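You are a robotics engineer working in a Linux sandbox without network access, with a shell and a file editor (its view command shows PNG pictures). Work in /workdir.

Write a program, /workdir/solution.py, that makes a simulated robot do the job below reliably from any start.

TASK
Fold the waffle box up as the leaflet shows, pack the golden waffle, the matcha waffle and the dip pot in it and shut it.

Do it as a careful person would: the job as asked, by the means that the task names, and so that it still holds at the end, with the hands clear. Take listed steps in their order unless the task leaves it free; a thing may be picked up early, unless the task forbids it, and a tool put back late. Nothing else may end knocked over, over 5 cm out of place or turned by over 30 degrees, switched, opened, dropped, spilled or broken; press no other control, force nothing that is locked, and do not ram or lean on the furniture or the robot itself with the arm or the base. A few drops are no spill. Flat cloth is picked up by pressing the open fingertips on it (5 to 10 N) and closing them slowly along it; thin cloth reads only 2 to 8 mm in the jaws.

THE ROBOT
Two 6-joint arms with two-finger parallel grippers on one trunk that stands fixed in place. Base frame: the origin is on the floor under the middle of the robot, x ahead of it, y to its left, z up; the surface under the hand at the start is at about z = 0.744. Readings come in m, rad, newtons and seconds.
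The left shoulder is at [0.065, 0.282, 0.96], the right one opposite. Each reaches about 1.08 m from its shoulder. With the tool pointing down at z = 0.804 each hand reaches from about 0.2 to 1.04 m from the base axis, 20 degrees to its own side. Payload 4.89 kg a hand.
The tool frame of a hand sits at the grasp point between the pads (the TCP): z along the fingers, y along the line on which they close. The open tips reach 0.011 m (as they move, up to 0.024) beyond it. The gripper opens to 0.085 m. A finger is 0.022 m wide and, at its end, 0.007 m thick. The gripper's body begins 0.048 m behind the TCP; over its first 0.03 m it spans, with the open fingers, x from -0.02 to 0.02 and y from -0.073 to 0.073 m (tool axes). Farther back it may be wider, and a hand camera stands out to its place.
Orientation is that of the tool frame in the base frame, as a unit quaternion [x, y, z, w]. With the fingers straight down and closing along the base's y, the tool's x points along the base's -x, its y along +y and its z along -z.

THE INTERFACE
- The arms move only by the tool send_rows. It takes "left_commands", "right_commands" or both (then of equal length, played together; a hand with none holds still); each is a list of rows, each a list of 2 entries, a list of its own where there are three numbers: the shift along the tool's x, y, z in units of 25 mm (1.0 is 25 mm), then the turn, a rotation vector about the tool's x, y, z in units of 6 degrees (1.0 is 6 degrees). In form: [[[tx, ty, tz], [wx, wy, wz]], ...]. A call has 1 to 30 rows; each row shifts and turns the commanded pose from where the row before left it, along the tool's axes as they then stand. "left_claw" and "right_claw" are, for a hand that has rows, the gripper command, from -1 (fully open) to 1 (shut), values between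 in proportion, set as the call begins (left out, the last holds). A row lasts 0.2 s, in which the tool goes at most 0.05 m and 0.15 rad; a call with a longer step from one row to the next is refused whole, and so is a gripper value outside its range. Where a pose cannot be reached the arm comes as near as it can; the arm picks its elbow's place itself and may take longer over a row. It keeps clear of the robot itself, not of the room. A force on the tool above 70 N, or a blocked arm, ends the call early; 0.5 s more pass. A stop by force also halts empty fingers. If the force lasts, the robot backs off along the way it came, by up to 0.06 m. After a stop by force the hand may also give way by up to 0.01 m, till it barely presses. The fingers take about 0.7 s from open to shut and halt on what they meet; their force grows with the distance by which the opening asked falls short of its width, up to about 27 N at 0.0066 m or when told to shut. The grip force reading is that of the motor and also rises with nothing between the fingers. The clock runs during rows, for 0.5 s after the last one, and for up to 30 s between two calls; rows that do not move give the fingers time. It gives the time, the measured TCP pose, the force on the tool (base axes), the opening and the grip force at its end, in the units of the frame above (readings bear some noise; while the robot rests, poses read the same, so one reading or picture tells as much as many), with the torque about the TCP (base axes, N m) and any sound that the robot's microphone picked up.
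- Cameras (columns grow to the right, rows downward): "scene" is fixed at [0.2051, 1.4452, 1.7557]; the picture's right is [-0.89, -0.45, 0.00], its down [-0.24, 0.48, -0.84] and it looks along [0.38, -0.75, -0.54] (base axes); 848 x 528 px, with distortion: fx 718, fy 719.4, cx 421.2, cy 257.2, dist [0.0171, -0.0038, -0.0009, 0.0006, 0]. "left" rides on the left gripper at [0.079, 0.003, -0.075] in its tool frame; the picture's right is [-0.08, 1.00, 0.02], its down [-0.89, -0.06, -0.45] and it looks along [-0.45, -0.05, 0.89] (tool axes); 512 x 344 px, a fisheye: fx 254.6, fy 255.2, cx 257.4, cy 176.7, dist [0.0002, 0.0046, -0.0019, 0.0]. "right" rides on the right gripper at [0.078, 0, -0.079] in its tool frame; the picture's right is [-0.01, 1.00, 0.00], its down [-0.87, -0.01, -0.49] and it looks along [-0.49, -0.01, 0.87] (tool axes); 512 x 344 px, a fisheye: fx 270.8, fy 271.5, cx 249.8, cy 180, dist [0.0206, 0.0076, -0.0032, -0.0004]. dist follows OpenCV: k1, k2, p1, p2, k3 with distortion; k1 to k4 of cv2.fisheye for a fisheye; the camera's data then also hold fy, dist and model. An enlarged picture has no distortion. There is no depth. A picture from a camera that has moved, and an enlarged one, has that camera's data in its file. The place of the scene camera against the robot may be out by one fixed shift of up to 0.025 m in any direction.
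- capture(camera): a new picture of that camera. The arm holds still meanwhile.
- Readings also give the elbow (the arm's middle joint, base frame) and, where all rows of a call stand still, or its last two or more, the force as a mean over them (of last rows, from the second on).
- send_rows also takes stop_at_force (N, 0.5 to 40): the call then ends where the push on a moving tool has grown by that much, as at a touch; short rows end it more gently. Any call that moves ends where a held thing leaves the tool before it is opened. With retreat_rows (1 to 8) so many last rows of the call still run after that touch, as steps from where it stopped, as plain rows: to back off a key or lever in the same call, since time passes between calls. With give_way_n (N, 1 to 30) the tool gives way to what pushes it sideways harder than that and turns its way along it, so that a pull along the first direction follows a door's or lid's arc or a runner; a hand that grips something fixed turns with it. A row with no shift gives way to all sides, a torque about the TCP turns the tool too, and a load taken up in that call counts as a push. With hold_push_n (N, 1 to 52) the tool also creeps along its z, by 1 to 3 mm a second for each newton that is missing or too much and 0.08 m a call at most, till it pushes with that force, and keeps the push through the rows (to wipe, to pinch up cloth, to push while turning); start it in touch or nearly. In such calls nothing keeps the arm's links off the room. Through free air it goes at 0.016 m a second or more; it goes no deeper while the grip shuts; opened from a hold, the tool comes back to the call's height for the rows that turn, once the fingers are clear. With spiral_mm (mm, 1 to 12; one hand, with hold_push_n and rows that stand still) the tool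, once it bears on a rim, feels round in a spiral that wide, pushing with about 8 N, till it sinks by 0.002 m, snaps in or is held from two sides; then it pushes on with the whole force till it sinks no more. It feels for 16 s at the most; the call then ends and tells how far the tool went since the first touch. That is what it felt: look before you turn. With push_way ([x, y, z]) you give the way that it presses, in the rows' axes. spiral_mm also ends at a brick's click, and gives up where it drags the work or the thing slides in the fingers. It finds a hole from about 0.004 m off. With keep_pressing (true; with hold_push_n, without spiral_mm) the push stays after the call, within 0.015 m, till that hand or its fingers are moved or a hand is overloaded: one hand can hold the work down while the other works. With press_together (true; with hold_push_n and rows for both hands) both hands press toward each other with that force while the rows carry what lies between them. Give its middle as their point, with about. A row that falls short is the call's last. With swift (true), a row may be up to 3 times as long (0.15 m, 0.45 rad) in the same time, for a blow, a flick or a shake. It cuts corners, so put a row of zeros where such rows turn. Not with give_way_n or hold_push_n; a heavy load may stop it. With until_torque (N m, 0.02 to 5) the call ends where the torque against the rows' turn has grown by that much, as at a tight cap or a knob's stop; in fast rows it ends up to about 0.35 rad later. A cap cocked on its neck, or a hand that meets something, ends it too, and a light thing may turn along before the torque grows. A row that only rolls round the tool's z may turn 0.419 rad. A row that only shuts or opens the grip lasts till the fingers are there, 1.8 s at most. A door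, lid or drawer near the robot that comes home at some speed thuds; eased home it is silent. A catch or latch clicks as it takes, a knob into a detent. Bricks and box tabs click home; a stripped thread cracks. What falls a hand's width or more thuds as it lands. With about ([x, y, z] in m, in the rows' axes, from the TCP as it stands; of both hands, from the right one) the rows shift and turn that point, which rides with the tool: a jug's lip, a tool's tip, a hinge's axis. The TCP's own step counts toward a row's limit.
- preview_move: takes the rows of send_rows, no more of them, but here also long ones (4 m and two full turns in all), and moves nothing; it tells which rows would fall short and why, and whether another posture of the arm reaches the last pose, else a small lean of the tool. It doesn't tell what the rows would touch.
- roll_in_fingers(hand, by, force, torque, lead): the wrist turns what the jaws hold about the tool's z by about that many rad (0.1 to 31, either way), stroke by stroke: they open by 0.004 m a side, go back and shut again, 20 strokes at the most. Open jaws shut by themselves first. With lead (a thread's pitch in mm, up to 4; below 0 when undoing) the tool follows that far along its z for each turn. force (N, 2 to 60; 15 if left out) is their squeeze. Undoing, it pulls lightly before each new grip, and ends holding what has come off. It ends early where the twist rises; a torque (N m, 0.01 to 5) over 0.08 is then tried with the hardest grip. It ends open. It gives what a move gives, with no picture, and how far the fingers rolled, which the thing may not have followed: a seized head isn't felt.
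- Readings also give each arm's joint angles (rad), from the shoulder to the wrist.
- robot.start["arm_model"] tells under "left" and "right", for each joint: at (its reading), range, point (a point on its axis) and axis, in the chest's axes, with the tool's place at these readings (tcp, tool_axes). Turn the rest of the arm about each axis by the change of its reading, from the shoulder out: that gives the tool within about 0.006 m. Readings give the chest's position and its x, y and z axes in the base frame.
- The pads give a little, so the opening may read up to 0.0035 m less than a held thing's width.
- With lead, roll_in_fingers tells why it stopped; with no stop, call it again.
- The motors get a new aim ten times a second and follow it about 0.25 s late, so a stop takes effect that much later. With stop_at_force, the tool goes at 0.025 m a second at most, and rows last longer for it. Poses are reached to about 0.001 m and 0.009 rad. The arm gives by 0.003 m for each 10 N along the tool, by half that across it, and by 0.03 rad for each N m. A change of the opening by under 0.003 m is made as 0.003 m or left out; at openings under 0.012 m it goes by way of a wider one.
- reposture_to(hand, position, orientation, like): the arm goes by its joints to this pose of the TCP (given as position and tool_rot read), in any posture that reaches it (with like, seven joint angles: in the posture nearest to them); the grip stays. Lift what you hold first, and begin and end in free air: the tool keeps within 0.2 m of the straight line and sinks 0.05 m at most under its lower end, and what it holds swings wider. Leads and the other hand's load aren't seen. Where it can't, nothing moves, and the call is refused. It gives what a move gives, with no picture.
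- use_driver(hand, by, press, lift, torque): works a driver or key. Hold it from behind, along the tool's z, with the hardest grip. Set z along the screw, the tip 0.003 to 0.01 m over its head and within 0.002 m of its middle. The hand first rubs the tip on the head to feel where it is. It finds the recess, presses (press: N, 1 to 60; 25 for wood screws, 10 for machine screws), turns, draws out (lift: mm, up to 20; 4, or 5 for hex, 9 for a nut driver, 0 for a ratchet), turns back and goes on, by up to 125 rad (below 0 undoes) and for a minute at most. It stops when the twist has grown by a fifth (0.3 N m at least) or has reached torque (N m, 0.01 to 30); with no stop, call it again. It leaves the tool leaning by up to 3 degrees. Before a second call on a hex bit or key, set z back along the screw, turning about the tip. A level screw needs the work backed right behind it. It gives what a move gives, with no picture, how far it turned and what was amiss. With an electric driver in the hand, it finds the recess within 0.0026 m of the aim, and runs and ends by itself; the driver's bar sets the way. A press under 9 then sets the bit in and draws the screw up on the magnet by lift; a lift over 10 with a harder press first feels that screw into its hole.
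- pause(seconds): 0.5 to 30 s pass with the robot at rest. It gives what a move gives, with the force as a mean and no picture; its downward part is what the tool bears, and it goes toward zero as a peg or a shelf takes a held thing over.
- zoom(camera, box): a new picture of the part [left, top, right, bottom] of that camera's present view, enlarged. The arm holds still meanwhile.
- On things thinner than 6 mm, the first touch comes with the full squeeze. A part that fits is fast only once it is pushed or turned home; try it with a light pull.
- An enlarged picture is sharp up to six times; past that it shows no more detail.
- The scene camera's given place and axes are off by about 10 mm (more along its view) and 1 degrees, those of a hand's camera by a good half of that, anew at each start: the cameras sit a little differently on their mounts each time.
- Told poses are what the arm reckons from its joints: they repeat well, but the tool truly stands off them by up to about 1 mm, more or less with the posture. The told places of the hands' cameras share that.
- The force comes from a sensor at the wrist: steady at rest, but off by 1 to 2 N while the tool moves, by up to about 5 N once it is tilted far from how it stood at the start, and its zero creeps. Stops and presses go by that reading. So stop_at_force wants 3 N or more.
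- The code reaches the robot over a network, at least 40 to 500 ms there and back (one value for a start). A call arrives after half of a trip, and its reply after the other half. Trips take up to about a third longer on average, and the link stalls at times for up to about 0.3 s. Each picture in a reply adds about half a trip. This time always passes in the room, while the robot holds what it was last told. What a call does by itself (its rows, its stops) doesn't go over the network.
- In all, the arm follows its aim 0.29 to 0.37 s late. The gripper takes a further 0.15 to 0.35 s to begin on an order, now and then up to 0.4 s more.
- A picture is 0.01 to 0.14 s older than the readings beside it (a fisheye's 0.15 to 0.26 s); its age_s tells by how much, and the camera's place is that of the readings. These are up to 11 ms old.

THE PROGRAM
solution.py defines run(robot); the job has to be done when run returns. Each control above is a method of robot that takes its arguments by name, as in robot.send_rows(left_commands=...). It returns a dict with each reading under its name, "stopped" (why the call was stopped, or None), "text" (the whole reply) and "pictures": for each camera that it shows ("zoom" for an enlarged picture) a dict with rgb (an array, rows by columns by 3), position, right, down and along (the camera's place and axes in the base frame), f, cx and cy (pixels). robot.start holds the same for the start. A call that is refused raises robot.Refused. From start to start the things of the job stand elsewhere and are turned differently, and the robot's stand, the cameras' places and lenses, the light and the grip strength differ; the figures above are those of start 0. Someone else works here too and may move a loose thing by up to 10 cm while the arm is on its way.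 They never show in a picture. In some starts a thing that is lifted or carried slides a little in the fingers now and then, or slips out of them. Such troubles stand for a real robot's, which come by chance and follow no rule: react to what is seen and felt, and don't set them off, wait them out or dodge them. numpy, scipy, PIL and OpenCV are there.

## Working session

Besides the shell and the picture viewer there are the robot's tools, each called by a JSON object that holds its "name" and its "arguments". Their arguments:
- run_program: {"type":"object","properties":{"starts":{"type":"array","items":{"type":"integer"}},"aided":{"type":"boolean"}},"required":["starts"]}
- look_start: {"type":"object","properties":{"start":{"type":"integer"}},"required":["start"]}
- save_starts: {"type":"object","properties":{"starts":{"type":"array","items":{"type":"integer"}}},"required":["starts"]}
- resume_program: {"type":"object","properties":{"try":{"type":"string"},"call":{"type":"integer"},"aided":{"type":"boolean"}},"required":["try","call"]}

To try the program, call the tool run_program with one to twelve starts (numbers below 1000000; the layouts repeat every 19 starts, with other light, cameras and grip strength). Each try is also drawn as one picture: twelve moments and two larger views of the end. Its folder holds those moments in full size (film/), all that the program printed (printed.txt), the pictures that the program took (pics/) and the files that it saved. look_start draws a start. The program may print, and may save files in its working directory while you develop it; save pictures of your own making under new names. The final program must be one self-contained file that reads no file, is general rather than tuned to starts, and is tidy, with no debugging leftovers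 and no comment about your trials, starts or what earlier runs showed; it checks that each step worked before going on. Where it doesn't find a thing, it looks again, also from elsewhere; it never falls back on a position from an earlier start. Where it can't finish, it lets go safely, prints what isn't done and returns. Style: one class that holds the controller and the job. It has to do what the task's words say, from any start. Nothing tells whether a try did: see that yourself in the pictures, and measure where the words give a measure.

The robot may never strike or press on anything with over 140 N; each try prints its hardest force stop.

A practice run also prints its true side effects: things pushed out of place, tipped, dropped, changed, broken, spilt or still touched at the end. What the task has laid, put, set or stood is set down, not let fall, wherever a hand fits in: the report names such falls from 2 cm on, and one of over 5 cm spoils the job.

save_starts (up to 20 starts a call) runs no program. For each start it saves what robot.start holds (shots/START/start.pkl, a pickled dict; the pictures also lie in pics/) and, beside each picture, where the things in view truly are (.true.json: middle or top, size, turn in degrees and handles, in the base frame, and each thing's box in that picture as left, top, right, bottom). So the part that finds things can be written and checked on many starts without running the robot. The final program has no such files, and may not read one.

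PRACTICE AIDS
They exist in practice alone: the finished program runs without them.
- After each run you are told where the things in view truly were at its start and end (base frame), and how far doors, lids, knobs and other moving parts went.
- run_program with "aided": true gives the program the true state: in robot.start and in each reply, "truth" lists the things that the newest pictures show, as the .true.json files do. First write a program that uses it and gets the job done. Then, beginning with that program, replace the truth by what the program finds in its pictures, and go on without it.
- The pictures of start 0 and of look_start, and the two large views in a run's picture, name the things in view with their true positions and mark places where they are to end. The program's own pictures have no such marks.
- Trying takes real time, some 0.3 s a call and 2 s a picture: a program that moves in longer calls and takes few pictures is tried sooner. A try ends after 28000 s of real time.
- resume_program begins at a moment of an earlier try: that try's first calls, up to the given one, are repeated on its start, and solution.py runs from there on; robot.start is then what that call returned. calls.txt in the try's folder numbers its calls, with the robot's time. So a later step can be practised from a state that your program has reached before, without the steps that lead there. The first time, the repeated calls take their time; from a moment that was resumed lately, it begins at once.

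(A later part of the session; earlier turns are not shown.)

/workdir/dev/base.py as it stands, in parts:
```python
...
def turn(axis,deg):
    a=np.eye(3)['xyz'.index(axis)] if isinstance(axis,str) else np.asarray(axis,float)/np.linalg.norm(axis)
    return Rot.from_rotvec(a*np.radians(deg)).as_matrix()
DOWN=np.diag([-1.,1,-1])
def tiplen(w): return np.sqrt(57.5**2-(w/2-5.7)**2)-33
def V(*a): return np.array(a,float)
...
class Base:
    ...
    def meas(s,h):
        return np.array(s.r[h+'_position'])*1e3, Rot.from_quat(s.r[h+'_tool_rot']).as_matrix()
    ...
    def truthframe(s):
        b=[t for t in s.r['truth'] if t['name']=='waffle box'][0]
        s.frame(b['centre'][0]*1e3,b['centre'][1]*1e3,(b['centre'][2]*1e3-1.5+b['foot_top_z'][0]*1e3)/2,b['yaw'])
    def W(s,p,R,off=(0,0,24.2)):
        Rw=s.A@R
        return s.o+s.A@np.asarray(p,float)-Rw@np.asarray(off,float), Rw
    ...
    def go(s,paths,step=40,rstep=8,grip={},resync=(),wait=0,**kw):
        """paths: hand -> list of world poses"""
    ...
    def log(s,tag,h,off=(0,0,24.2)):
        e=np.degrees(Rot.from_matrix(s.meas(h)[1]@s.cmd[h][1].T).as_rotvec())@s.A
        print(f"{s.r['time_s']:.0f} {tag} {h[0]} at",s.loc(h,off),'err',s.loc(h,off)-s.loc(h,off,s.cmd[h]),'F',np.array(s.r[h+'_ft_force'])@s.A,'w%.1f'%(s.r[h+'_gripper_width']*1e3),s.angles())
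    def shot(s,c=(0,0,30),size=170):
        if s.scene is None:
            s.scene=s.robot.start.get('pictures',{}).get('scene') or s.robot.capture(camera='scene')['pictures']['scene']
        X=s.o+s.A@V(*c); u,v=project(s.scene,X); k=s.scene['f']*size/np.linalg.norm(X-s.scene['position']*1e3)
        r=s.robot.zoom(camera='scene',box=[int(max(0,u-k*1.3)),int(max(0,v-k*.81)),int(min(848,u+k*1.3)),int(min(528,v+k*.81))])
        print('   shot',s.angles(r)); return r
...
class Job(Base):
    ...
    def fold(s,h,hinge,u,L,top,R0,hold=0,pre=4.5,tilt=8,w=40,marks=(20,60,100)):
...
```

```bash
cd /workdir && ls && cat dev/base.py
```

```text
dev
dry.py
last.sh
pics
runs
sheet.py
shots
solution.py
start0
tmp
import numpy as np, cv2, time
from scipy.spatial.transform import Rotation as Rot
np.set_printoptions(suppress=True, linewidth=200, precision=1)
HANDS=('left','right')
def turn(axis,deg):
    a=np.eye(3)['xyz'.index(axis)] if isinstance(axis,str) else np.asarray(axis,float)/np.linalg.norm(axis)
    return Rot.from_rotvec(a*np.radians(deg)).as_matrix()
DOWN=np.diag([-1.,1,-1])
def tiplen(w): return np.sqrt(57.5**2-(w/2-5.7)**2)-33
def V(*a): return np.array(a,float)
def project(p,X):
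    d=np.asarray(X,float)-p['position']*1e3; x=d@p['right']; y=d@p['down']; z=d@p['along']
    m=p.get('model'); k=p.get('dist')
    if m=='fisheye':
        r=np.hypot(x,y)+1e-12; t=np.arctan2(r,z); t2=t*t
        s=t*(1+t2*(k[0]+t2*(k[1]+t2*(k[2]+t2*k[3]))))/r
        u,v=x*s,y*s
    else:
        u,v=x/z,y/z
    return np.stack([p['f']*u+p['cx'],p.get('fy',p['f'])*v+p['cy']],-1)
def arm(h,p,R,w=40):
    """reach margin, q6, spheres"""
    m=-1. if h=='left' else 1.; M=V(1,m,1)
    p=p*M; x,y,z=(R*M[:,None]).T
    B=V(60,-420,960); P6=p-242*z; v=P6-B; rho=np.hypot(v[0],v[1])
    q1=np.arctan2(v[1],v[0])-np.arcsin(134/rho); d=V(np.cos(q1),np.sin(q1),0); n=V(-d[1],d[0],0)
    a=np.cross(z,n); a/=np.linalg.norm(a)
    W2=P6-100*a; W1=W2-127*n; r=(W1-B)@d; hgt=W1[2]-960; D=np.hypot(r,hgt)
    el=np.arctan2(hgt,r)+np.arccos(np.clip((425**2+D*D-392**2)/(2*425*D),-1,1))
    E=B+425*(np.cos(el)*d+V(0,0,np.sin(el)))+7*n
    q6=np.degrees(np.arctan2(np.cross(-a,x)@z,-a@x))
    S=[]
    def cap(A,C,rad,k): S.extend(np.r_[A+(C-A)*t,rad] for t in np.linspace(0,1,k))
    cap(E,W1,42,14); cap(W1-20*n,W2,42,7); cap(W2-10*a,P6+10*a,42,6); cap(P6-20*z,p-130*z,41,7); cap(B+138*n,E+131*n,58,9)
    T=lambda a,b,c:p+a*x+b*y+c*z
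    cap(T(0,-17,-80),T(0,17,-80),29,2); cap(T(-40,0,-112),T(-40,0,-95),21,2); cap(T(82,0,-99),T(82,0,-99),20,1); cap(T(55,0,-112),T(55,0,-112),12,1); cap(T(0,0,-112),T(0,0,-112),39,1)
    t=tiplen(w)
    for g in (-1,1):
        cap(T(0,g*(w/2+4),t-8),T(0,g*(w/2+6),t-36),12,3); cap(T(0,g*(w/2+20),t-51),T(0,g*(53+w*.08),t-90),17,3)
    S=np.array(S); S[:,1]*=m
    return 816.8-D,q6,S
def gap(A,B): return (np.linalg.norm(A[:,None,:3]-B[None,:,:3],axis=2)-A[:,None,3]-B[None,:,3]).min()
class Base:
    def __init__(s,robot):
        s.robot=robot; s.r=robot.start; s.cmd={h:s.meas(h) for h in HANDS}
        s.o=np.zeros(3); s.A=np.eye(3); s.scene=None
    def meas(s,h):
        return np.array(s.r[h+'_position'])*1e3, Rot.from_quat(s.r[h+'_tool_rot']).as_matrix()
    def frame(s,x,y,z,yaw):
        s.o=V(x,y,z); s.A=turn('z',yaw)
    def truthframe(s):
        b=[t for t in s.r['truth'] if t['name']=='waffle box'][0]
        s.frame(b['centre'][0]*1e3,b['centre'][1]*1e3,(b['centre'][2]*1e3-1.5+b['foot_top_z'][0]*1e3)/2,b['yaw'])
    def W(s,p,R,off=(0,0,24.2)):
        Rw=s.A@R
        return s.o+s.A@np.asarray(p,float)-Rw@np.asarray(off,float), Rw
    def loc(s,h,off=(0,0,24.2),pose=None):
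        p,R=pose or s.meas(h); return (p+R@np.asarray(off,float)-s.o)@s.A
    def go(s,paths,step=40,rstep=8,grip={},resync=(),wait=0,**kw):
        """paths: hand -> list of world poses"""
        for h in resync: s.cmd[h]=s.meas(h)
        n=max(len(v) for v in paths.values()); seq={h:[s.cmd[h]] for h in paths}
        for i in range(n):
            tg={h:v[min(i,len(v)-1)] for h,v in paths.items()}
            d={h:(tg[h][0]-seq[h][-1][0],Rot.from_matrix(seq[h][-1][1].T@tg[h][1]).as_rotvec()) for h in paths}
            m=int(np.ceil(max(max(np.linalg.norm(a)/step,np.degrees(np.linalg.norm(b))/rstep,1e-6) for a,b in d.values())))
            for h in paths:
                p,R=seq[h][-1]
                seq[h]+=[(p+d[h][0]*k/m,R@Rot.from_rotvec(d[h][1]*k/m).as_matrix()) for k in range(1,m+1)]
        for h in paths: seq[h]+=[seq[h][-1]]*wait
        N=len(next(iter(seq.values())))-1
        ms=[]
        for k in range(N+1):
            A={h:arm(h,*(seq[h][k] if h in seq else s.meas(h)),grip.get(h,s.r[h+'_gripper_width']*1e3)) for h in HANDS}
            ms.append((min(A[h][0] for h in seq),gap(A['left'][2],A['right'][2]),175-max(abs(A[h][1]) for h in seq)))
        ms=np.min(ms,0)
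        if ms.min()<10: print('   !! reach,gap,q6 margins',ms)
        for a in range(0,N,30):
            args=dict(kw)
            for h,q in seq.items():
                q=q[a:a+31]
                args[h+'_commands']=[[((p1-p0)@R0/25).tolist(),(np.degrees(Rot.from_matrix(R0.T@R1).as_rotvec())/6).tolist()] for (p0,R0),(p1,R1) in zip(q,q[1:])]
                if h in grip and a==0: args[h+'_claw']=float(np.clip(1-grip[h]/42.5,-1,1))
                s.cmd[h]=q[-1]
            s.r=s.robot.send_rows(**args)
            ex=[l for l in s.r['text'].split('\n') if not l.startswith(('left_','right_','chest','time_s')) and 'joints allow' not in l]
            if ex: print('   >>',[e[:150] for e in ex])
            if 'short by' in s.r['text']: raise RuntimeError('short')
            if s.r['stopped'] or 'hold_push_n' in kw:
                for h in paths: s.cmd[h]=s.meas(h)
                if s.r['stopped']: break
        return s.r['stopped']
    def angles(s,r=None):
        r=r or s.r; o=[]
        for t in r.get('truth',[]):
            if 'now' in t and abs(t['now'])>0.5: o.append(''.join(w[0] for w in t['name'].split()[2:]).upper()+'=%g'%t['now'])
            if t['name']=='waffle box': o.append('box%s y%g t%g'%((np.array(t['centre'])*1e3-s.o)@s.A,t['yaw'],t['tilt']))
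        return ' '.join(o)
    def log(s,tag,h,off=(0,0,24.2)):
        e=np.degrees(Rot.from_matrix(s.meas(h)[1]@s.cmd[h][1].T).as_rotvec())@s.A
        print(f"{s.r['time_s']:.0f} {tag} {h[0]} at",s.loc(h,off),'err',s.loc(h,off)-s.loc(h,off,s.cmd[h]),'F',np.array(s.r[h+'_ft_force'])@s.A,'w%.1f'%(s.r[h+'_gripper_width']*1e3),s.angles())
    def shot(s,c=(0,0,30),size=170):
        if s.scene is None:
            s.scene=s.robot.start.get('pictures',{}).get('scene') or s.robot.capture(camera='scene')['pictures']['scene']
        X=s.o+s.A@V(*c); u,v=project(s.scene,X); k=s.scene['f']*size/np.linalg.norm(X-s.scene['position']*1e3)
        r=s.robot.zoom(camera='scene',box=[int(max(0,u-k*1.3)),int(max(0,v-k*.81)),int(min(848,u+k*1.3)),int(min(528,v+k*.81))])
        print('   shot',s.angles(r)); return r
_f=open('log.txt','w')
_print=print
def print(*a): _print(*a,file=_f,flush=True)
class Job(Base):
    def force(s,h): return np.array(s.r[h+'_ft_force'])@s.A
    def nudge(s,h,d,**kw):
        p,R=s.cmd[h]; return s.go({h:[(p+s.A@V(*d),R)]},**kw)
    def press(s,h,p,R,N=40,bias=(0,0)):
        s.go({h:[s.W(V(p[0],p[1],20),R)]})
        q=s.meas(h)[0]-V(60,420 if h=='left' else -420,0); q[2]=0; q=q@s.A/np.linalg.norm(q)
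        z=3+11*abs(R[2,0])+7*abs(R[2,1])
        s.go({h:[s.W(V(*p,z),R),s.W(V(*p,z-N/2.2)-q*N/2.2*.18,R)]},step=4,wait=1)
        for i in range(0 if 'dry' in s.r else 2):
            f=s.force(h)-V(*bias,N)
            s.nudge(h,f*V(.3,.3,.45),wait=1)
        s.log('press',h)
    def fold(s,h,hinge,u,L,top,R0,hold=0,pre=4.5,tilt=8,w=40,marks=(20,60,100)):
        u=V(*u,0); H=V(*hinge,1.5)
        R=turn(np.cross(V(0,0,1),u),tilt)@R0
        off=(0,np.sign(u@R[:,1])*w/2,tiplen(w)); zc=7*np.sin(np.radians(tilt))
        s.go({h:[s.W(H+u*(L+5)+V(0,0,70),R,off),s.W(H+u*(L+5)+V(0,0,8),R,off)]},grip={h:w})
        s.go({h:[s.W(H+u*(L+5)+V(0,0,zc-2.3),R,off),s.W(H+u*(L-4)+V(0,0,zc-2.3),R,off)]},step=4,wait=2); s.log('edge',h,off)
        H=H+u*((s.loc(h,off)-H)@u-L)
        def arc(a,r):
            t=np.radians(a); return s.W(H+u*(r*np.cos(t)+1*np.sin(t))+V(0,0,r*np.sin(t)-1*np.cos(t)),R,off)
        a0=0
        for a1 in [m for m in marks if m<top]+[top]:
            s.go({h:[arc(a,L-pre) for a in np.linspace(a0,a1,7)]},wait=2); s.log('a%g'%a1,h,off); a0=a1
        if hold: s.robot.pause(seconds=hold)
        return arc
    def release(s,h,up=90):
        p,R=s.meas(h); R=s.cmd[h][1]
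        s.go({h:[(p+V(0,0,3),R)]},step=8)
        s.nudge(h,(0,0,up))
    def ear(s,h,sx,sy,R0,top=148,hold=6,r=45,z=17):
        def at(a,gap=0,z=z):
            t=np.radians(a); e=V(-sx*np.sin(t),sy*np.cos(t),0); n=V(sx*np.cos(t),sy*np.sin(t),0)
            R=turn(np.cross(V(0,0,1),n),10)@R0
            return s.W(V(sx*94,sy*73.3,z)+e*r+n*(1.5+gap+11*abs(n@R0[:,0])+7*abs(n@R0[:,1])),R)
        s.go({h:[at(0,18,85),at(0,18)]},grip={h:0})
        s.go({h:[at(a) for a in range(0,91,15)]},wait=1); s.log('ear90',h)
        s.go({h:[at(a) for a in np.linspace(100,top,5)]},wait=1); s.log('eartop',h)
        s.shot((sx*70,sy*50,30),100)
        s.robot.pause(seconds=hold)
        s.go({h:[at(a) for a in [130,110,90,70]]+[at(70,0,85)]}); s.log('earrel',h)
```

```bash
cd /workdir && cat dev/e1.py && cat dry.py && cat sheet.py && cat last.sh
```

```text
L,R='left','right'
RF=turn('z',-90)@DOWN; RFR=turn('z',90)@DOWN
def part1(s):
    RH=turn('x',40)@RFR
    s.go({R:[s.W((0,-30,90),RH)],L:[s.W((-160,50,90),RF)]},grip={L:40,R:0})
    s.press(R,(0,-30),RH)
    for sx in (-1,1):
        arc=s.fold(L,(sx*91.5,40),(sx,0),52,139,RF,hold=15,marks=(20,))
        s.go({L:[arc(a,51) for a in [130,110,90,70,60]]}); s.log('rel',L)
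        s.go({L:[s.W((sx*100,40,90),RF),s.W((-100,110,90),RF) if sx>0 else s.W((100,50,90),RF)]})
    for sx in (-1,1): s.ear(L,sx,1,RF)
    s.release(R)
    RH=turn('z',-80)@turn('x',40)@RFR
    s.go({R:[s.W((0,-20,90),RH)]})
    s.press(R,(-10,-20),RH)
    s.ear(L,1,-1,turn('z',-130)@DOWN)
    s.go({L:[s.W((100,110,110),RF)]})
    s.release(R)
    LH=turn('x',-30)@RF
    s.go({R:[s.W((-100,-120,100),RFR)],L:[s.W((0,40,100),LH)]})
    s.press(L,(0,40),LH)
    s.ear(R,-1,-1,RFR)
    s.go({R:[s.W((0,-160,100),DOWN)]},grip={R:40})
    s.shot()
def run(robot):
    s=Job(robot); s.truthframe()
    part1(s)
import sys,pickle,json,numpy as np,os
from scipy.spatial.transform import Rotation as Rot
class Dry:
    def __init__(s,i):
        s.start=pickle.load(open(f'/workdir/shots/{i}/start.pkl','rb'))
        T={}
        for c in ['scene','left','right']:
            for t in json.load(open(f'/workdir/shots/{i}/pics/000_{c}.true.json'))['things']: T[t['name']]=t
        s.start['truth']=list(T.values()); s.start['dry']=1; s.r=dict(s.start)
    def send_rows(s,**k):
        r=dict(s.r)
        for h in ('left','right'):
            if h+'_commands' in k:
                p=np.array(r[h+'_position']); R=Rot.from_quat(r[h+'_tool_rot'])
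                for t,w in k[h+'_commands']:
                    p=p+R.apply(t)*.025; R=R*Rot.from_rotvec(np.radians(6)*np.array(w))
                r[h+'_position']=p; r[h+'_tool_rot']=R.as_quat(); n=len(k[h+'_commands'])
                if h+'_claw' in k: r[h+'_gripper_width']=(1-k[h+'_claw'])*.0425
        r['time_s']+=n*.2+.8; s.r=r; return r
    def pause(s,seconds): s.r['time_s']+=seconds; return s.r
    def zoom(s,**k): return s.r
    def capture(s,**k): return s.r
os.chdir('/workdir/tmp'); g={}; exec(open('/workdir/solution.py').read(),g); g['run'](Dry(int(sys.argv[1])))
L=open('log.txt').read().split('\n')
for i,l in enumerate(L):
    if '!!' in l: print(l,' before:',next((x[:30] for x in L[i:] if '!!' not in x),''))
print(L[-2][:40])
import sys,glob,cv2,numpy as np,re,os
# usage: sheet.py [run|-] [cols] [width] [from:to]
a=sys.argv[1:]+['-','3','560',':'][len(sys.argv)-1:]
d=sorted(glob.glob('runs/*'),key=lambda x:int(x[5:].split('_')[0]))[-1] if a[0]=='-' else glob.glob('runs/%s*'%a[0])[0]
fs=[f for f in sorted(glob.glob(d+'/pics/*.png'),key=lambda x:int(os.path.basename(x).split('_')[0])) if '/000_' not in f]
fs=eval('fs[%s]'%a[3]) if ':' in a[3] else [fs[int(i)] for i in a[3].split(',')]
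c=int(a[1]);w=int(a[2]);h=w*527//848
ims=[]
for f in fs:
    im=cv2.imread(f);k=min(w/im.shape[1],h/im.shape[0]);im=cv2.resize(im,None,fx=k,fy=k,interpolation=cv2.INTER_AREA)[:h,:w]
    o=np.zeros((h,w,3),np.uint8);o[:im.shape[0],:im.shape[1]]=im
    cv2.putText(o,os.path.basename(f).split('_')[0],(5,20),0,.6,(0,255,255),2);ims.append(o)
while len(ims)%c: ims.append(ims[0]*0)
cv2.imwrite('tmp/sheet.png',np.vstack([np.hstack(ims[i:i+c]) for i in range(0,len(ims),c)]))
#!/bin/bash
d=$(ls -d runs/* | sort -V | tail -1); echo $d; cat $(find $d -name log.txt) ; ls $d/pics/*.png | xargs -n1 basename | tr '\n' ' '
```

{"name": "run_program", "arguments": {"starts": [9], "aided": true}}

```text
start 9: the program ran to its end; ended at 163 s after 60 calls; force stops 0; side effects: waffle box is still touched; picture: runs/011_start9/film.png
truly, at the start (base frame, m): waffle box middle [0.703, 0.255, 0.742], turned 20.0 degrees; golden waffle middle [1.013, -0.119, 0.751], turned -70.0 degrees; waffle box inside top [0.703, 0.257, 0.744], turned 20.0 degrees; matcha waffle middle [0.846, -0.094, 0.751], turned 73.0 degrees; dip pot middle [0.951, 0.035, 0.752], turned 44.0 degrees; waffle box left lid wing middle [0.532, 0.41, 0.742], turned to 0.0 degrees (shut 90.0, open 0.0); waffle box left back ear middle [0.557, 0.311, 0.742], turned to 0.0 degrees (shut 90.0, open 0.0); waffle box lid middle [0.634, 0.444, 0.742], turned to 0.0 degrees (shut 90.0, open 0.0); waffle box back wall middle [0.667, 0.352, 0.742], turned to -0.0 degrees (shut 90.0, open 0.0); waffle box left side middle [0.592, 0.215, 0.742], turned to -0.0 degrees (shut 90.0, open 0.0); waffle box lid flap middle [0.601, 0.532, 0.742], turned to 0.0 degrees (shut 90.0, open 0.0); waffle box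 right lid wing middle [0.733, 0.484, 0.742], turned to 0.0 degrees (shut 90.0, open 0.0); waffle box right back ear middle [0.778, 0.392, 0.742], turned to 0.0 degrees (shut 90.0, open 0.0); waffle box right side middle [0.814, 0.296, 0.742], turned to -0.0 degrees (shut 90.0, open 0.0); waffle box left front ear middle [0.628, 0.118, 0.742], turned to -0.0 degrees (shut 90.0, open 0.0); waffle box front wall middle [0.739, 0.158, 0.742], turned to -0.0 degrees (shut 90.0, open 0.0)
truly, at the end (base frame, m): waffle box middle [0.702, 0.254, 0.742], turned 20.0 degrees; golden waffle middle [1.013, -0.119, 0.751], turned -70.0 degrees; waffle box inside top [0.702, 0.256, 0.744], turned 20.0 degrees; matcha waffle middle [0.846, -0.094, 0.751], turned 73.0 degrees; dip pot middle [0.951, 0.035, 0.752], turned 44.0 degrees; waffle box back wall middle [0.667, 0.351, 0.742], turned to 0.0 degrees (shut 90.0, open 0.0); waffle box left back ear middle [0.612, 0.302, 0.774], turned to 85.6 degrees (shut 90.0, open 0.0); waffle box right back ear middle [0.74, 0.349, 0.774], turned to 85.2 degrees (shut 90.0, open 0.0); waffle box left side middle [0.611, 0.221, 0.768], turned to 78.4 degrees (shut 90.0, open 0.0); waffle box right side middle [0.793, 0.288, 0.768], turned to 79.2 degrees (shut 90.0, open 0.0); waffle box inner wall middle [0.758, 0.102, 0.742], turned to -0.0 degrees (shut 90.0, open 0.0); waffle box wall top middle [0.748, 0.129, 0.742], turned to -0.0 degrees (shut 90.0, open 0.0); waffle box front wall middle [0.738, 0.157, 0.742], turned to 0.0 degrees (shut 90.0, open 0.0); waffle box left front ear middle [0.664, 0.16, 0.774], turned to 85.7 degrees (shut 90.0, open 0.0); waffle box right front ear middle [0.792, 0.207, 0.774], turned to 85.5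 degrees (shut 90.0, open 0.0); waffle box lid middle [0.633, 0.443, 0.742], turned to -0.0 degrees (shut 90.0, open 0.0)
truly, parts that move: waffle box left lid wing turns from 90 (shut) to 0 (open) degrees: 0 at the start, 0 to 0 on the way, 0 at the end; waffle box left back ear turns from 90 (shut) to 0 (open) degrees: 0 at the start, -2.8 to 145.6 on the way, 85.6 at the end; waffle box lid turns from 90 (shut) to 0 (open) degrees: 0 at the start, 0 to 0 on the way, -0 at the end; waffle box back wall turns from 90 (shut) to 0 (open) degrees: -0 at the start, -0 to -0 on the way, 0 at the end; waffle box left side turns from 90 (shut) to 0 (open) degrees: -0 at the start, -0 to 135.8 on the way, 78.4 at the end; waffle box lid flap turns from 90 (shut) to 0 (open) degrees: 0 at the start, 0 to 0 on the way, 0 at the end; waffle box right lid wing turns from 90 (shut) to 0 (open) degrees: 0 at the start, 0 to 0 on the way, 0 at the end; waffle box right back ear turns from 90 (shut) to 0 (open) degrees: 0 at the start, -2.6 to 145.1 on the way, 85.2 at the end
```

```bash
cd /workdir && ./last.sh && python3 sheet.py - 3 560 && tail -3 runs/011_start9/calls.txt
```

```text
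runs/011_start9
10 press r at [ -0.3 -30.4   8. ] err [ 4.8 -0.  22.3] F [ 1.6  1.2 39.3] w0.0 box[0.  0.  1.2] y20 t0
15 edge l at [-143.    40.3   -0.1] err [-3.5  0.3 -0.3] F [-7.3  1.1  0.8] w40.8 box[0.  0.  1.2] y20 t0
17 a20 l at [-140.    40.5   15.7] err [-4.1  0.5 -1.1] F [-10.6   1.3  -0.8] w41.3 box[0.  0.  1.2] y20 t0 LS=17.7
20 a139 l at [-56.3  40.4  34.8] err [-0.5  0.4  1.4] F [-1.6 -0.6  2.9] w40.3 box[0.  0.  1.2] y20 t0 LS=135.6 LBE=-2.2 LFE=-2.2
38 rel l at [-97.2  40.   46.7] err [0.1 0.  0.2] F [ 0.8  0.  -0.6] w40.0 box[0.  0.  1.2] y20 t0 LS=80.7 LBE=-1.2 LFE=-1.2
44 edge l at [143.2  40.5   1.7] err [3.7 0.5 1.5] F [10.3 -0.1 -0.9] w41.3 box[0.  0.  1.2] y20 t0 RS=2.3 LS=80.7 LFE=-1.2 LBE=-1.2
46 a20 l at [139.6  40.4  17.8] err [3.5 0.4 1. ] F [11.8 -0.1 -1.7] w41.3 box[0.  0.  1.2] y20 t0 RS=20.2 LS=80.7 LFE=-1.2 LBE=-1.2
49 a139 l at [56.1 40.2 35.6] err [0.1 0.2 2.2] F [2.  0.9 3.6] w40.3 box[0.  0.  1.2] y20 t0 RS=135.4 RBE=-1.7 RFE=-1.7 LS=80.7 LFE=-1.2 LBE=-1.2
66 rel l at [97.5 40.4 46.4] err [-0.   0.4 -0.1] F [ 0.1 -0.  -0.5] w40.0 box[0.  0.  1.2] y20 t0 RS=80.7 RBE=-1.2 LS=80.7 LFE=-1.2 RFE=-1.2 LBE=-1.2
73 ear90 l at [-49.4  86.4  16.4] err [-0.4  0.6 -0.6] F [-0.7  1.4  0.6] w0.0 box[0.  0.  1.2] y20 t0 LBE=89.1 LS=88.4 LFE=-1.2 RS=80.7 RFE=-1.2
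75 eartop l at [-59.2  42.7  16.9] err [-0.3  0.6 -0.1] F [-0.8  0.2 -0.6] w0.0 box[0.  0.  1.2] y20 t0 LBE=145.6 LS=78.5 RS=80.7 LFE=-1.2 RFE=-1.2 RBE=-1.2
   shot box[0.  0.  1.2] y20 t0 LBE=145.6 LS=78.5 RS=80.7 LFE=-1.2 RFE=-1.2 RBE=-1.2
84 earrel l at [-57.4 102.7  84.8] err [-0.8  0.6 -0.2] F [-0.5  0.5 -0.4] w0.0 box[0.  0.  1.2] y20 t0 LBE=85.6 LS=78.4 RS=80.7 LFE=-1.2 RFE=-1.2
88 ear90 l at [48.1 87.  16.6] err [-0.9  1.2 -0.4] F [ 0.   1.3 -0.5] w0.0 box[0.  0.  1.2] y20 t0 RBE=89.1 RS=88.9 LS=78.4 RFE=-1.2 LFE=-1.2 LBE=85.6
90 eartop l at [57.5 42.1 16.7] err [-1.4 -0.1 -0.3] F [ 0.1  1.5 -0.7] w0.0 box[0.  0.  1.2] y20 t0 RBE=145.1 RS=79.3 LS=78.4 LFE=-1.2 RFE=-1.2 LBE=85.6
   shot box[0.  0.  1.2] y20 t0 RBE=145 RS=79.2 LS=78.4 LFE=-1.2 RFE=-1.2 LBE=85.6
99 earrel l at [ 56.2 102.8  84.7] err [-0.4  0.8 -0.3] F [-0.3  0.  -0.4] w0.0 box[0.  0.  1.2] y20 t0 RBE=85.3 LS=78.4 RS=78.8 LFE=-1.2 RFE=-1.2 LBE=85.6
112 press r at [-10.3 -20.4   8.4] err [ 2.7  2.  24.9] F [ 0.4 -0.8 38.2] w0.0 box[0.  0.  1.2] y20 t0 LS=78.4 RBE=85.3 LBE=85.6 LFE=-1.2 RS=78.8 RFE=-1.2
116 ear90 l at [ 48.4 -87.1  17.1] err [-0.6  0.6  0.1] F [ 0.9 -1.2 -0.2] w0.0 box[0.  0.  1.2] y20 t0 RFE=88 LS=78.4 RS=87.9 LBE=85.6 LFE=-1.2 RBE=85.3
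118 eartop l at [ 57.4 -42.   16.5] err [-0.7  0.6 -0.5] F [ 0.7 -1.3  0.1] w0.0 box[0.  0.  1.2] y20 t0 RFE=145.6 RS=79.8 LS=78.4 LBE=85.6 LFE=-1.2 RBE=85.3
   shot box[0.  0.  1.2] y20 t0 RFE=145.6 RS=79.7 LS=78.4 LBE=85.6 LFE=-1.2 RBE=85.3
127 earrel l at [  55.  -100.    84.6] err [-1.2  0.9 -0.4] F [ 0.4 -0.8 -0.6] w0.0 box[0.  0.  1.2] y20 t0 LS=78.4 RFE=85.6 LBE=85.6 LFE=-1.2 RS=79.2 RBE=85.3
144 press l at [-0.6 40.5  7.1] err [ 3.5  0.1 17.1] F [-0.7 -1.2 39.4] w0.0 box[-1.3 -0.6  1.2] y20 t0 LBE=85.6 RBE=85.2 LFE=-1.2 LS=78.4 RS=79.2 RFE=85.6
148 ear90 r at [-49.5 -86.2  17.7] err [-0.5 -0.4  0.7] F [-0.2 -0.7  0.3] w0.0 box[-1.3 -0.6  1.2] y20 t0 LFE=90.5 LBE=85.7 RBE=85.2 LS=79.8 RS=79.2 RFE=85.6
151 eartop r at [-59.1 -42.5  17.1] err [-0.1 -0.3  0.1] F [ 0.1 -1.   0.1] w0.0 box[-1.3 -0.6  1.2] y20 t0 LFE=146 LS=78.8 LBE=85.6 RBE=85.2 RS=79.2 RFE=85.5
   shot box[-1.3 -0.6  1.2] y20 t0 LFE=146 LS=78.8 LBE=85.6 RBE=85.2 RS=79.2 RFE=85.5
160 earrel r at [ -56.9 -102.5   85.3] err [-0.3 -0.4  0.3] F [-0.6 -0.2 -0.3] w0.0 box[-1.3 -0.6  1.2] y20 t0 LBE=85.6 RBE=85.2 LFE=85.7 LS=78.4 RS=79.2 RFE=85.5
   shot box[-1.3 -0.6  1.2] y20 t0 LBE=85.6 RBE=85.2 LS=78.4 RS=79.2 LFE=85.7 RFE=85.5
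000_left.png 000_right.png 000_scene.png 031_zoom.png 039_zoom.png 056_zoom.png 074_zoom.png 079_zoom.png 58 159.5 s send_rows
59 162.7 s send_rows
60 162.8 s zoom
```

View /workdir/tmp/sheet.png

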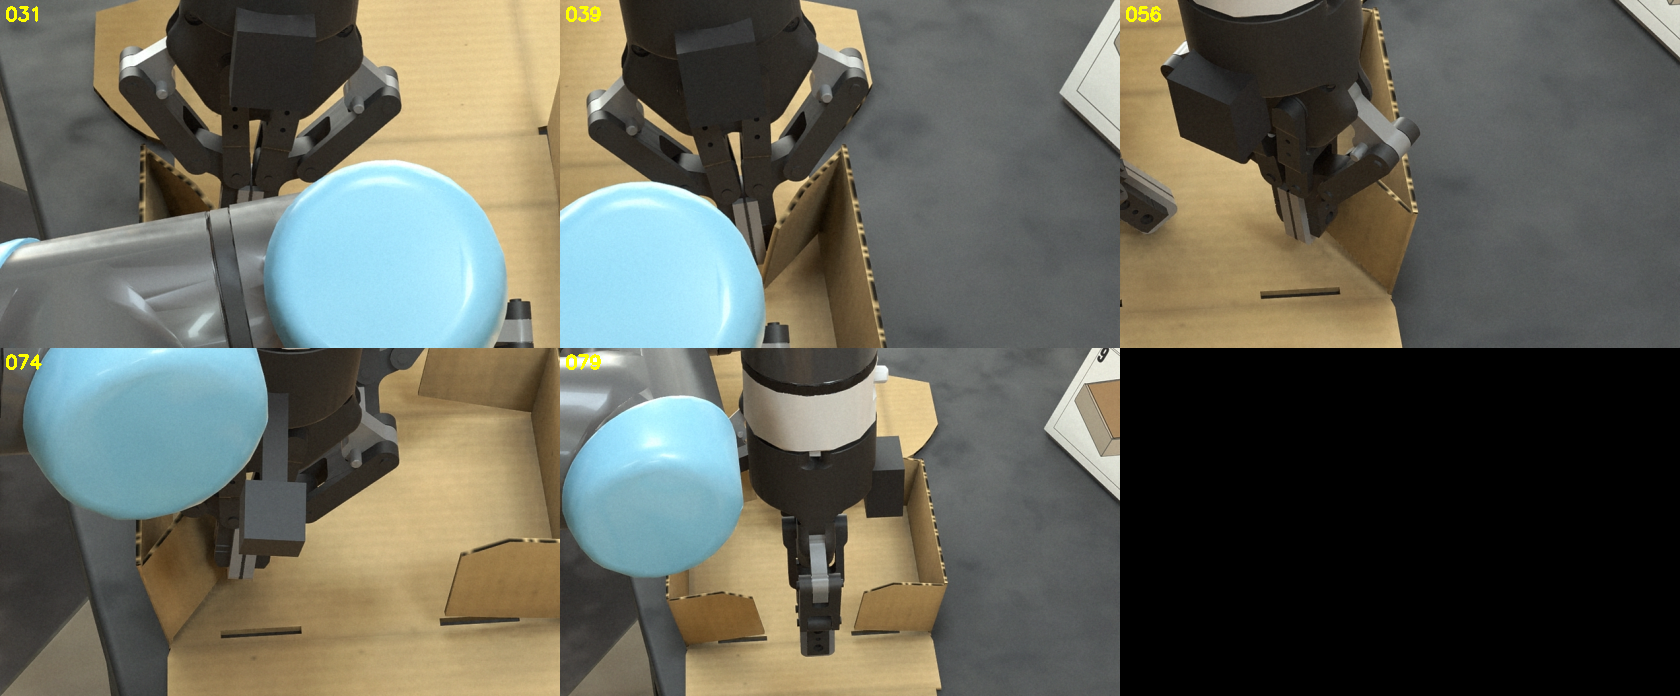

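```bash
cd /workdir
cat > dev/e2.py <<'E'
L,R='left','right'
RF=turn('z',-90)@DOWN; RFR=turn('z',90)@DOWN
def chain(a,th,r,b=None):
    b=th/2 if b is None else b
    d=lambda x:V(0,-np.cos(np.radians(x)),np.sin(np.radians(x)))
    return V(0,-76.5,1.5)+53.1*d(a)+6.7*d(a+b)+r*d(a+th)+1.5*d(a+th-90)
def run(robot):
    s=Job(robot); s.truthframe()
    s.cmd[R]=s.W((0,-160,100),DOWN); s.cmd[R]=(s.meas(R)[0],s.cmd[R][1])
    arc=s.fold(R,(0,-76.5),(0,-1),111.2,92,DOWN,marks=(10,25,50,75),pre=3.5)
    s.shot((0,-70,50),130)
    s.go({R:[arc(a,109) for a in [80,70,60,50,40]]},wait=1); s.log('rel',R)
    w=54; t=tiplen(w)
    s.go({R:[s.W((0,-150,115),DOWN),s.W((0,-215,115),DOWN),s.W((0,-215,72),DOWN)]},grip={R:w}); s.log('behind',R)
    def at(a,th,r=40,w=w):
        return s.W(chain(a,th,r),DOWN,(0,w/2+(7 if th<80 else 3.5 if th<100 else 0),tiplen(w)))
    s.go({R:[s.W(chain(a,0,51)-V(0,0,11),DOWN,(0,w/2+7,t)) for a in range(50,91,10)]},wait=1); s.log('up',R)
    for T in (30,60,90,110,130):
        s.go({R:[at(90,th) for th in (T-20,T-10,T)]},wait=1); s.log('th%d'%T,R)
        if T in(60,110,130): s.shot((0,-70,40),110)
E
cat dev/base.py dev/e2.py > solution.py
```

```text
(no output)
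```

{"name": "resume_program", "arguments": {"try": "011_start9", "call": 60, "aided": true}}

```text
start 9: the program ran to its end; ended at 195 s after 20 calls; force stops 0; side effects: waffle box is still touched; picture: runs/012_start9/film.png
truly, at the start (base frame, m): waffle box middle [0.703, 0.255, 0.742], turned 20.0 degrees; golden waffle middle [1.013, -0.119, 0.751], turned -70.0 degrees; waffle box inside top [0.703, 0.257, 0.744], turned 20.0 degrees; matcha waffle middle [0.846, -0.094, 0.751], turned 73.0 degrees; dip pot middle [0.951, 0.035, 0.752], turned 44.0 degrees; waffle box left lid wing middle [0.532, 0.41, 0.742], turned to 0.0 degrees (shut 90.0, open 0.0); waffle box left back ear middle [0.557, 0.311, 0.742], turned to 0.0 degrees (shut 90.0, open 0.0); waffle box lid middle [0.634, 0.444, 0.742], turned to 0.0 degrees (shut 90.0, open 0.0); waffle box back wall middle [0.667, 0.352, 0.742], turned to -0.0 degrees (shut 90.0, open 0.0); waffle box left side middle [0.592, 0.215, 0.742], turned to -0.0 degrees (shut 90.0, open 0.0); waffle box lid flap middle [0.601, 0.532, 0.742], turned to 0.0 degrees (shut 90.0, open 0.0); waffle box right lid wing middle [0.733, 0.484, 0.742], turned to 0.0 degrees (shut 90.0, open 0.0); waffle box right back ear middle [0.778, 0.392, 0.742], turned to 0.0 degrees (shut 90.0, open 0.0); waffle box right side middle [0.814, 0.296, 0.742], turned to -0.0 degrees (shut 90.0, open 0.0); waffle box left front ear middle [0.628, 0.118, 0.742], turned to -0.0 degrees (shut 90.0, open 0.0); waffle box front wall middle [0.739, 0.158, 0.742], turned to -0.0 degrees (shut 90.0, open 0.0)
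truly, at the end (base frame, m): waffle box middle [0.702, 0.255, 0.742], turned 20.0 degrees; golden waffle middle [1.013, -0.119, 0.751], turned -70.0 degrees; waffle box inside top [0.701, 0.256, 0.744], turned 20.0 degrees; matcha waffle middle [0.846, -0.094, 0.751], turned 73.0 degrees; dip pot middle [0.951, 0.035, 0.752], turned 44.0 degrees; waffle box back wall middle [0.666, 0.352, 0.742], turned to 0.0 degrees (shut 90.0, open 0.0); waffle box front wall middle [0.738, 0.158, 0.742], turned to 0.2 degrees (shut 90.0, open 0.0); waffle box left front ear middle [0.664, 0.16, 0.774], turned to 85.7 degrees (shut 90.0, open 0.0); waffle box left back ear middle [0.612, 0.302, 0.774], turned to 85.6 degrees (shut 90.0, open 0.0); waffle box right back ear middle [0.739, 0.349, 0.774], turned to 85.2 degrees (shut 90.0, open 0.0); waffle box right front ear middle [0.792, 0.207, 0.774], turned to 85.5 degrees (shut 90.0, open 0.0); waffle box wall top middle [0.748, 0.13, 0.742], turned to -0.2 degrees (shut 90.0, open 0.0); waffle box left side middle [0.611, 0.221, 0.768], turned to 78.4 degrees (shut 90.0, open 0.0); waffle box inner wall middle [0.758, 0.102, 0.742], turned to -0.3 degrees (shut 90.0, open 0.0); waffle box right side middle [0.793, 0.288, 0.768], turned to 79.1 degrees (shut 90.0, open 0.0); waffle box lid middle [0.632, 0.444, 0.742], turned to -0.0 degrees (shut 90.0, open 0.0)
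truly, parts that move: waffle box left lid wing turns from 90 (shut) to 0 (open) degrees: 0 at the start, 0 to 0 on the way, 0 at the end; waffle box left back ear turns from 90 (shut) to 0 (open) degrees: 0 at the start, -2.8 to 145.6 on the way, 85.6 at the end; waffle box lid turns from 90 (shut) to 0 (open) degrees: 0 at the start, 0 to 0 on the way, -0 at the end; waffle box back wall turns from 90 (shut) to 0 (open) degrees: -0 at the start, -0 to -0 on the way, 0 at the end; waffle box left side turns from 90 (shut) to 0 (open) degrees: -0 at the start, -0 to 135.8 on the way, 78.4 at the end; waffle box lid flap turns from 90 (shut) to 0 (open) degrees: 0 at the start, 0 to 0 on the way, 0 at the end; waffle box right lid wing turns from 90 (shut) to 0 (open) degrees: 0 at the start, 0 to 0 on the way, 0 at the end; waffle box right back ear turns from 90 (shut) to 0 (open) degrees: 0 at the start, -2.6 to 145.1 on the way, 85.2 at the end
```

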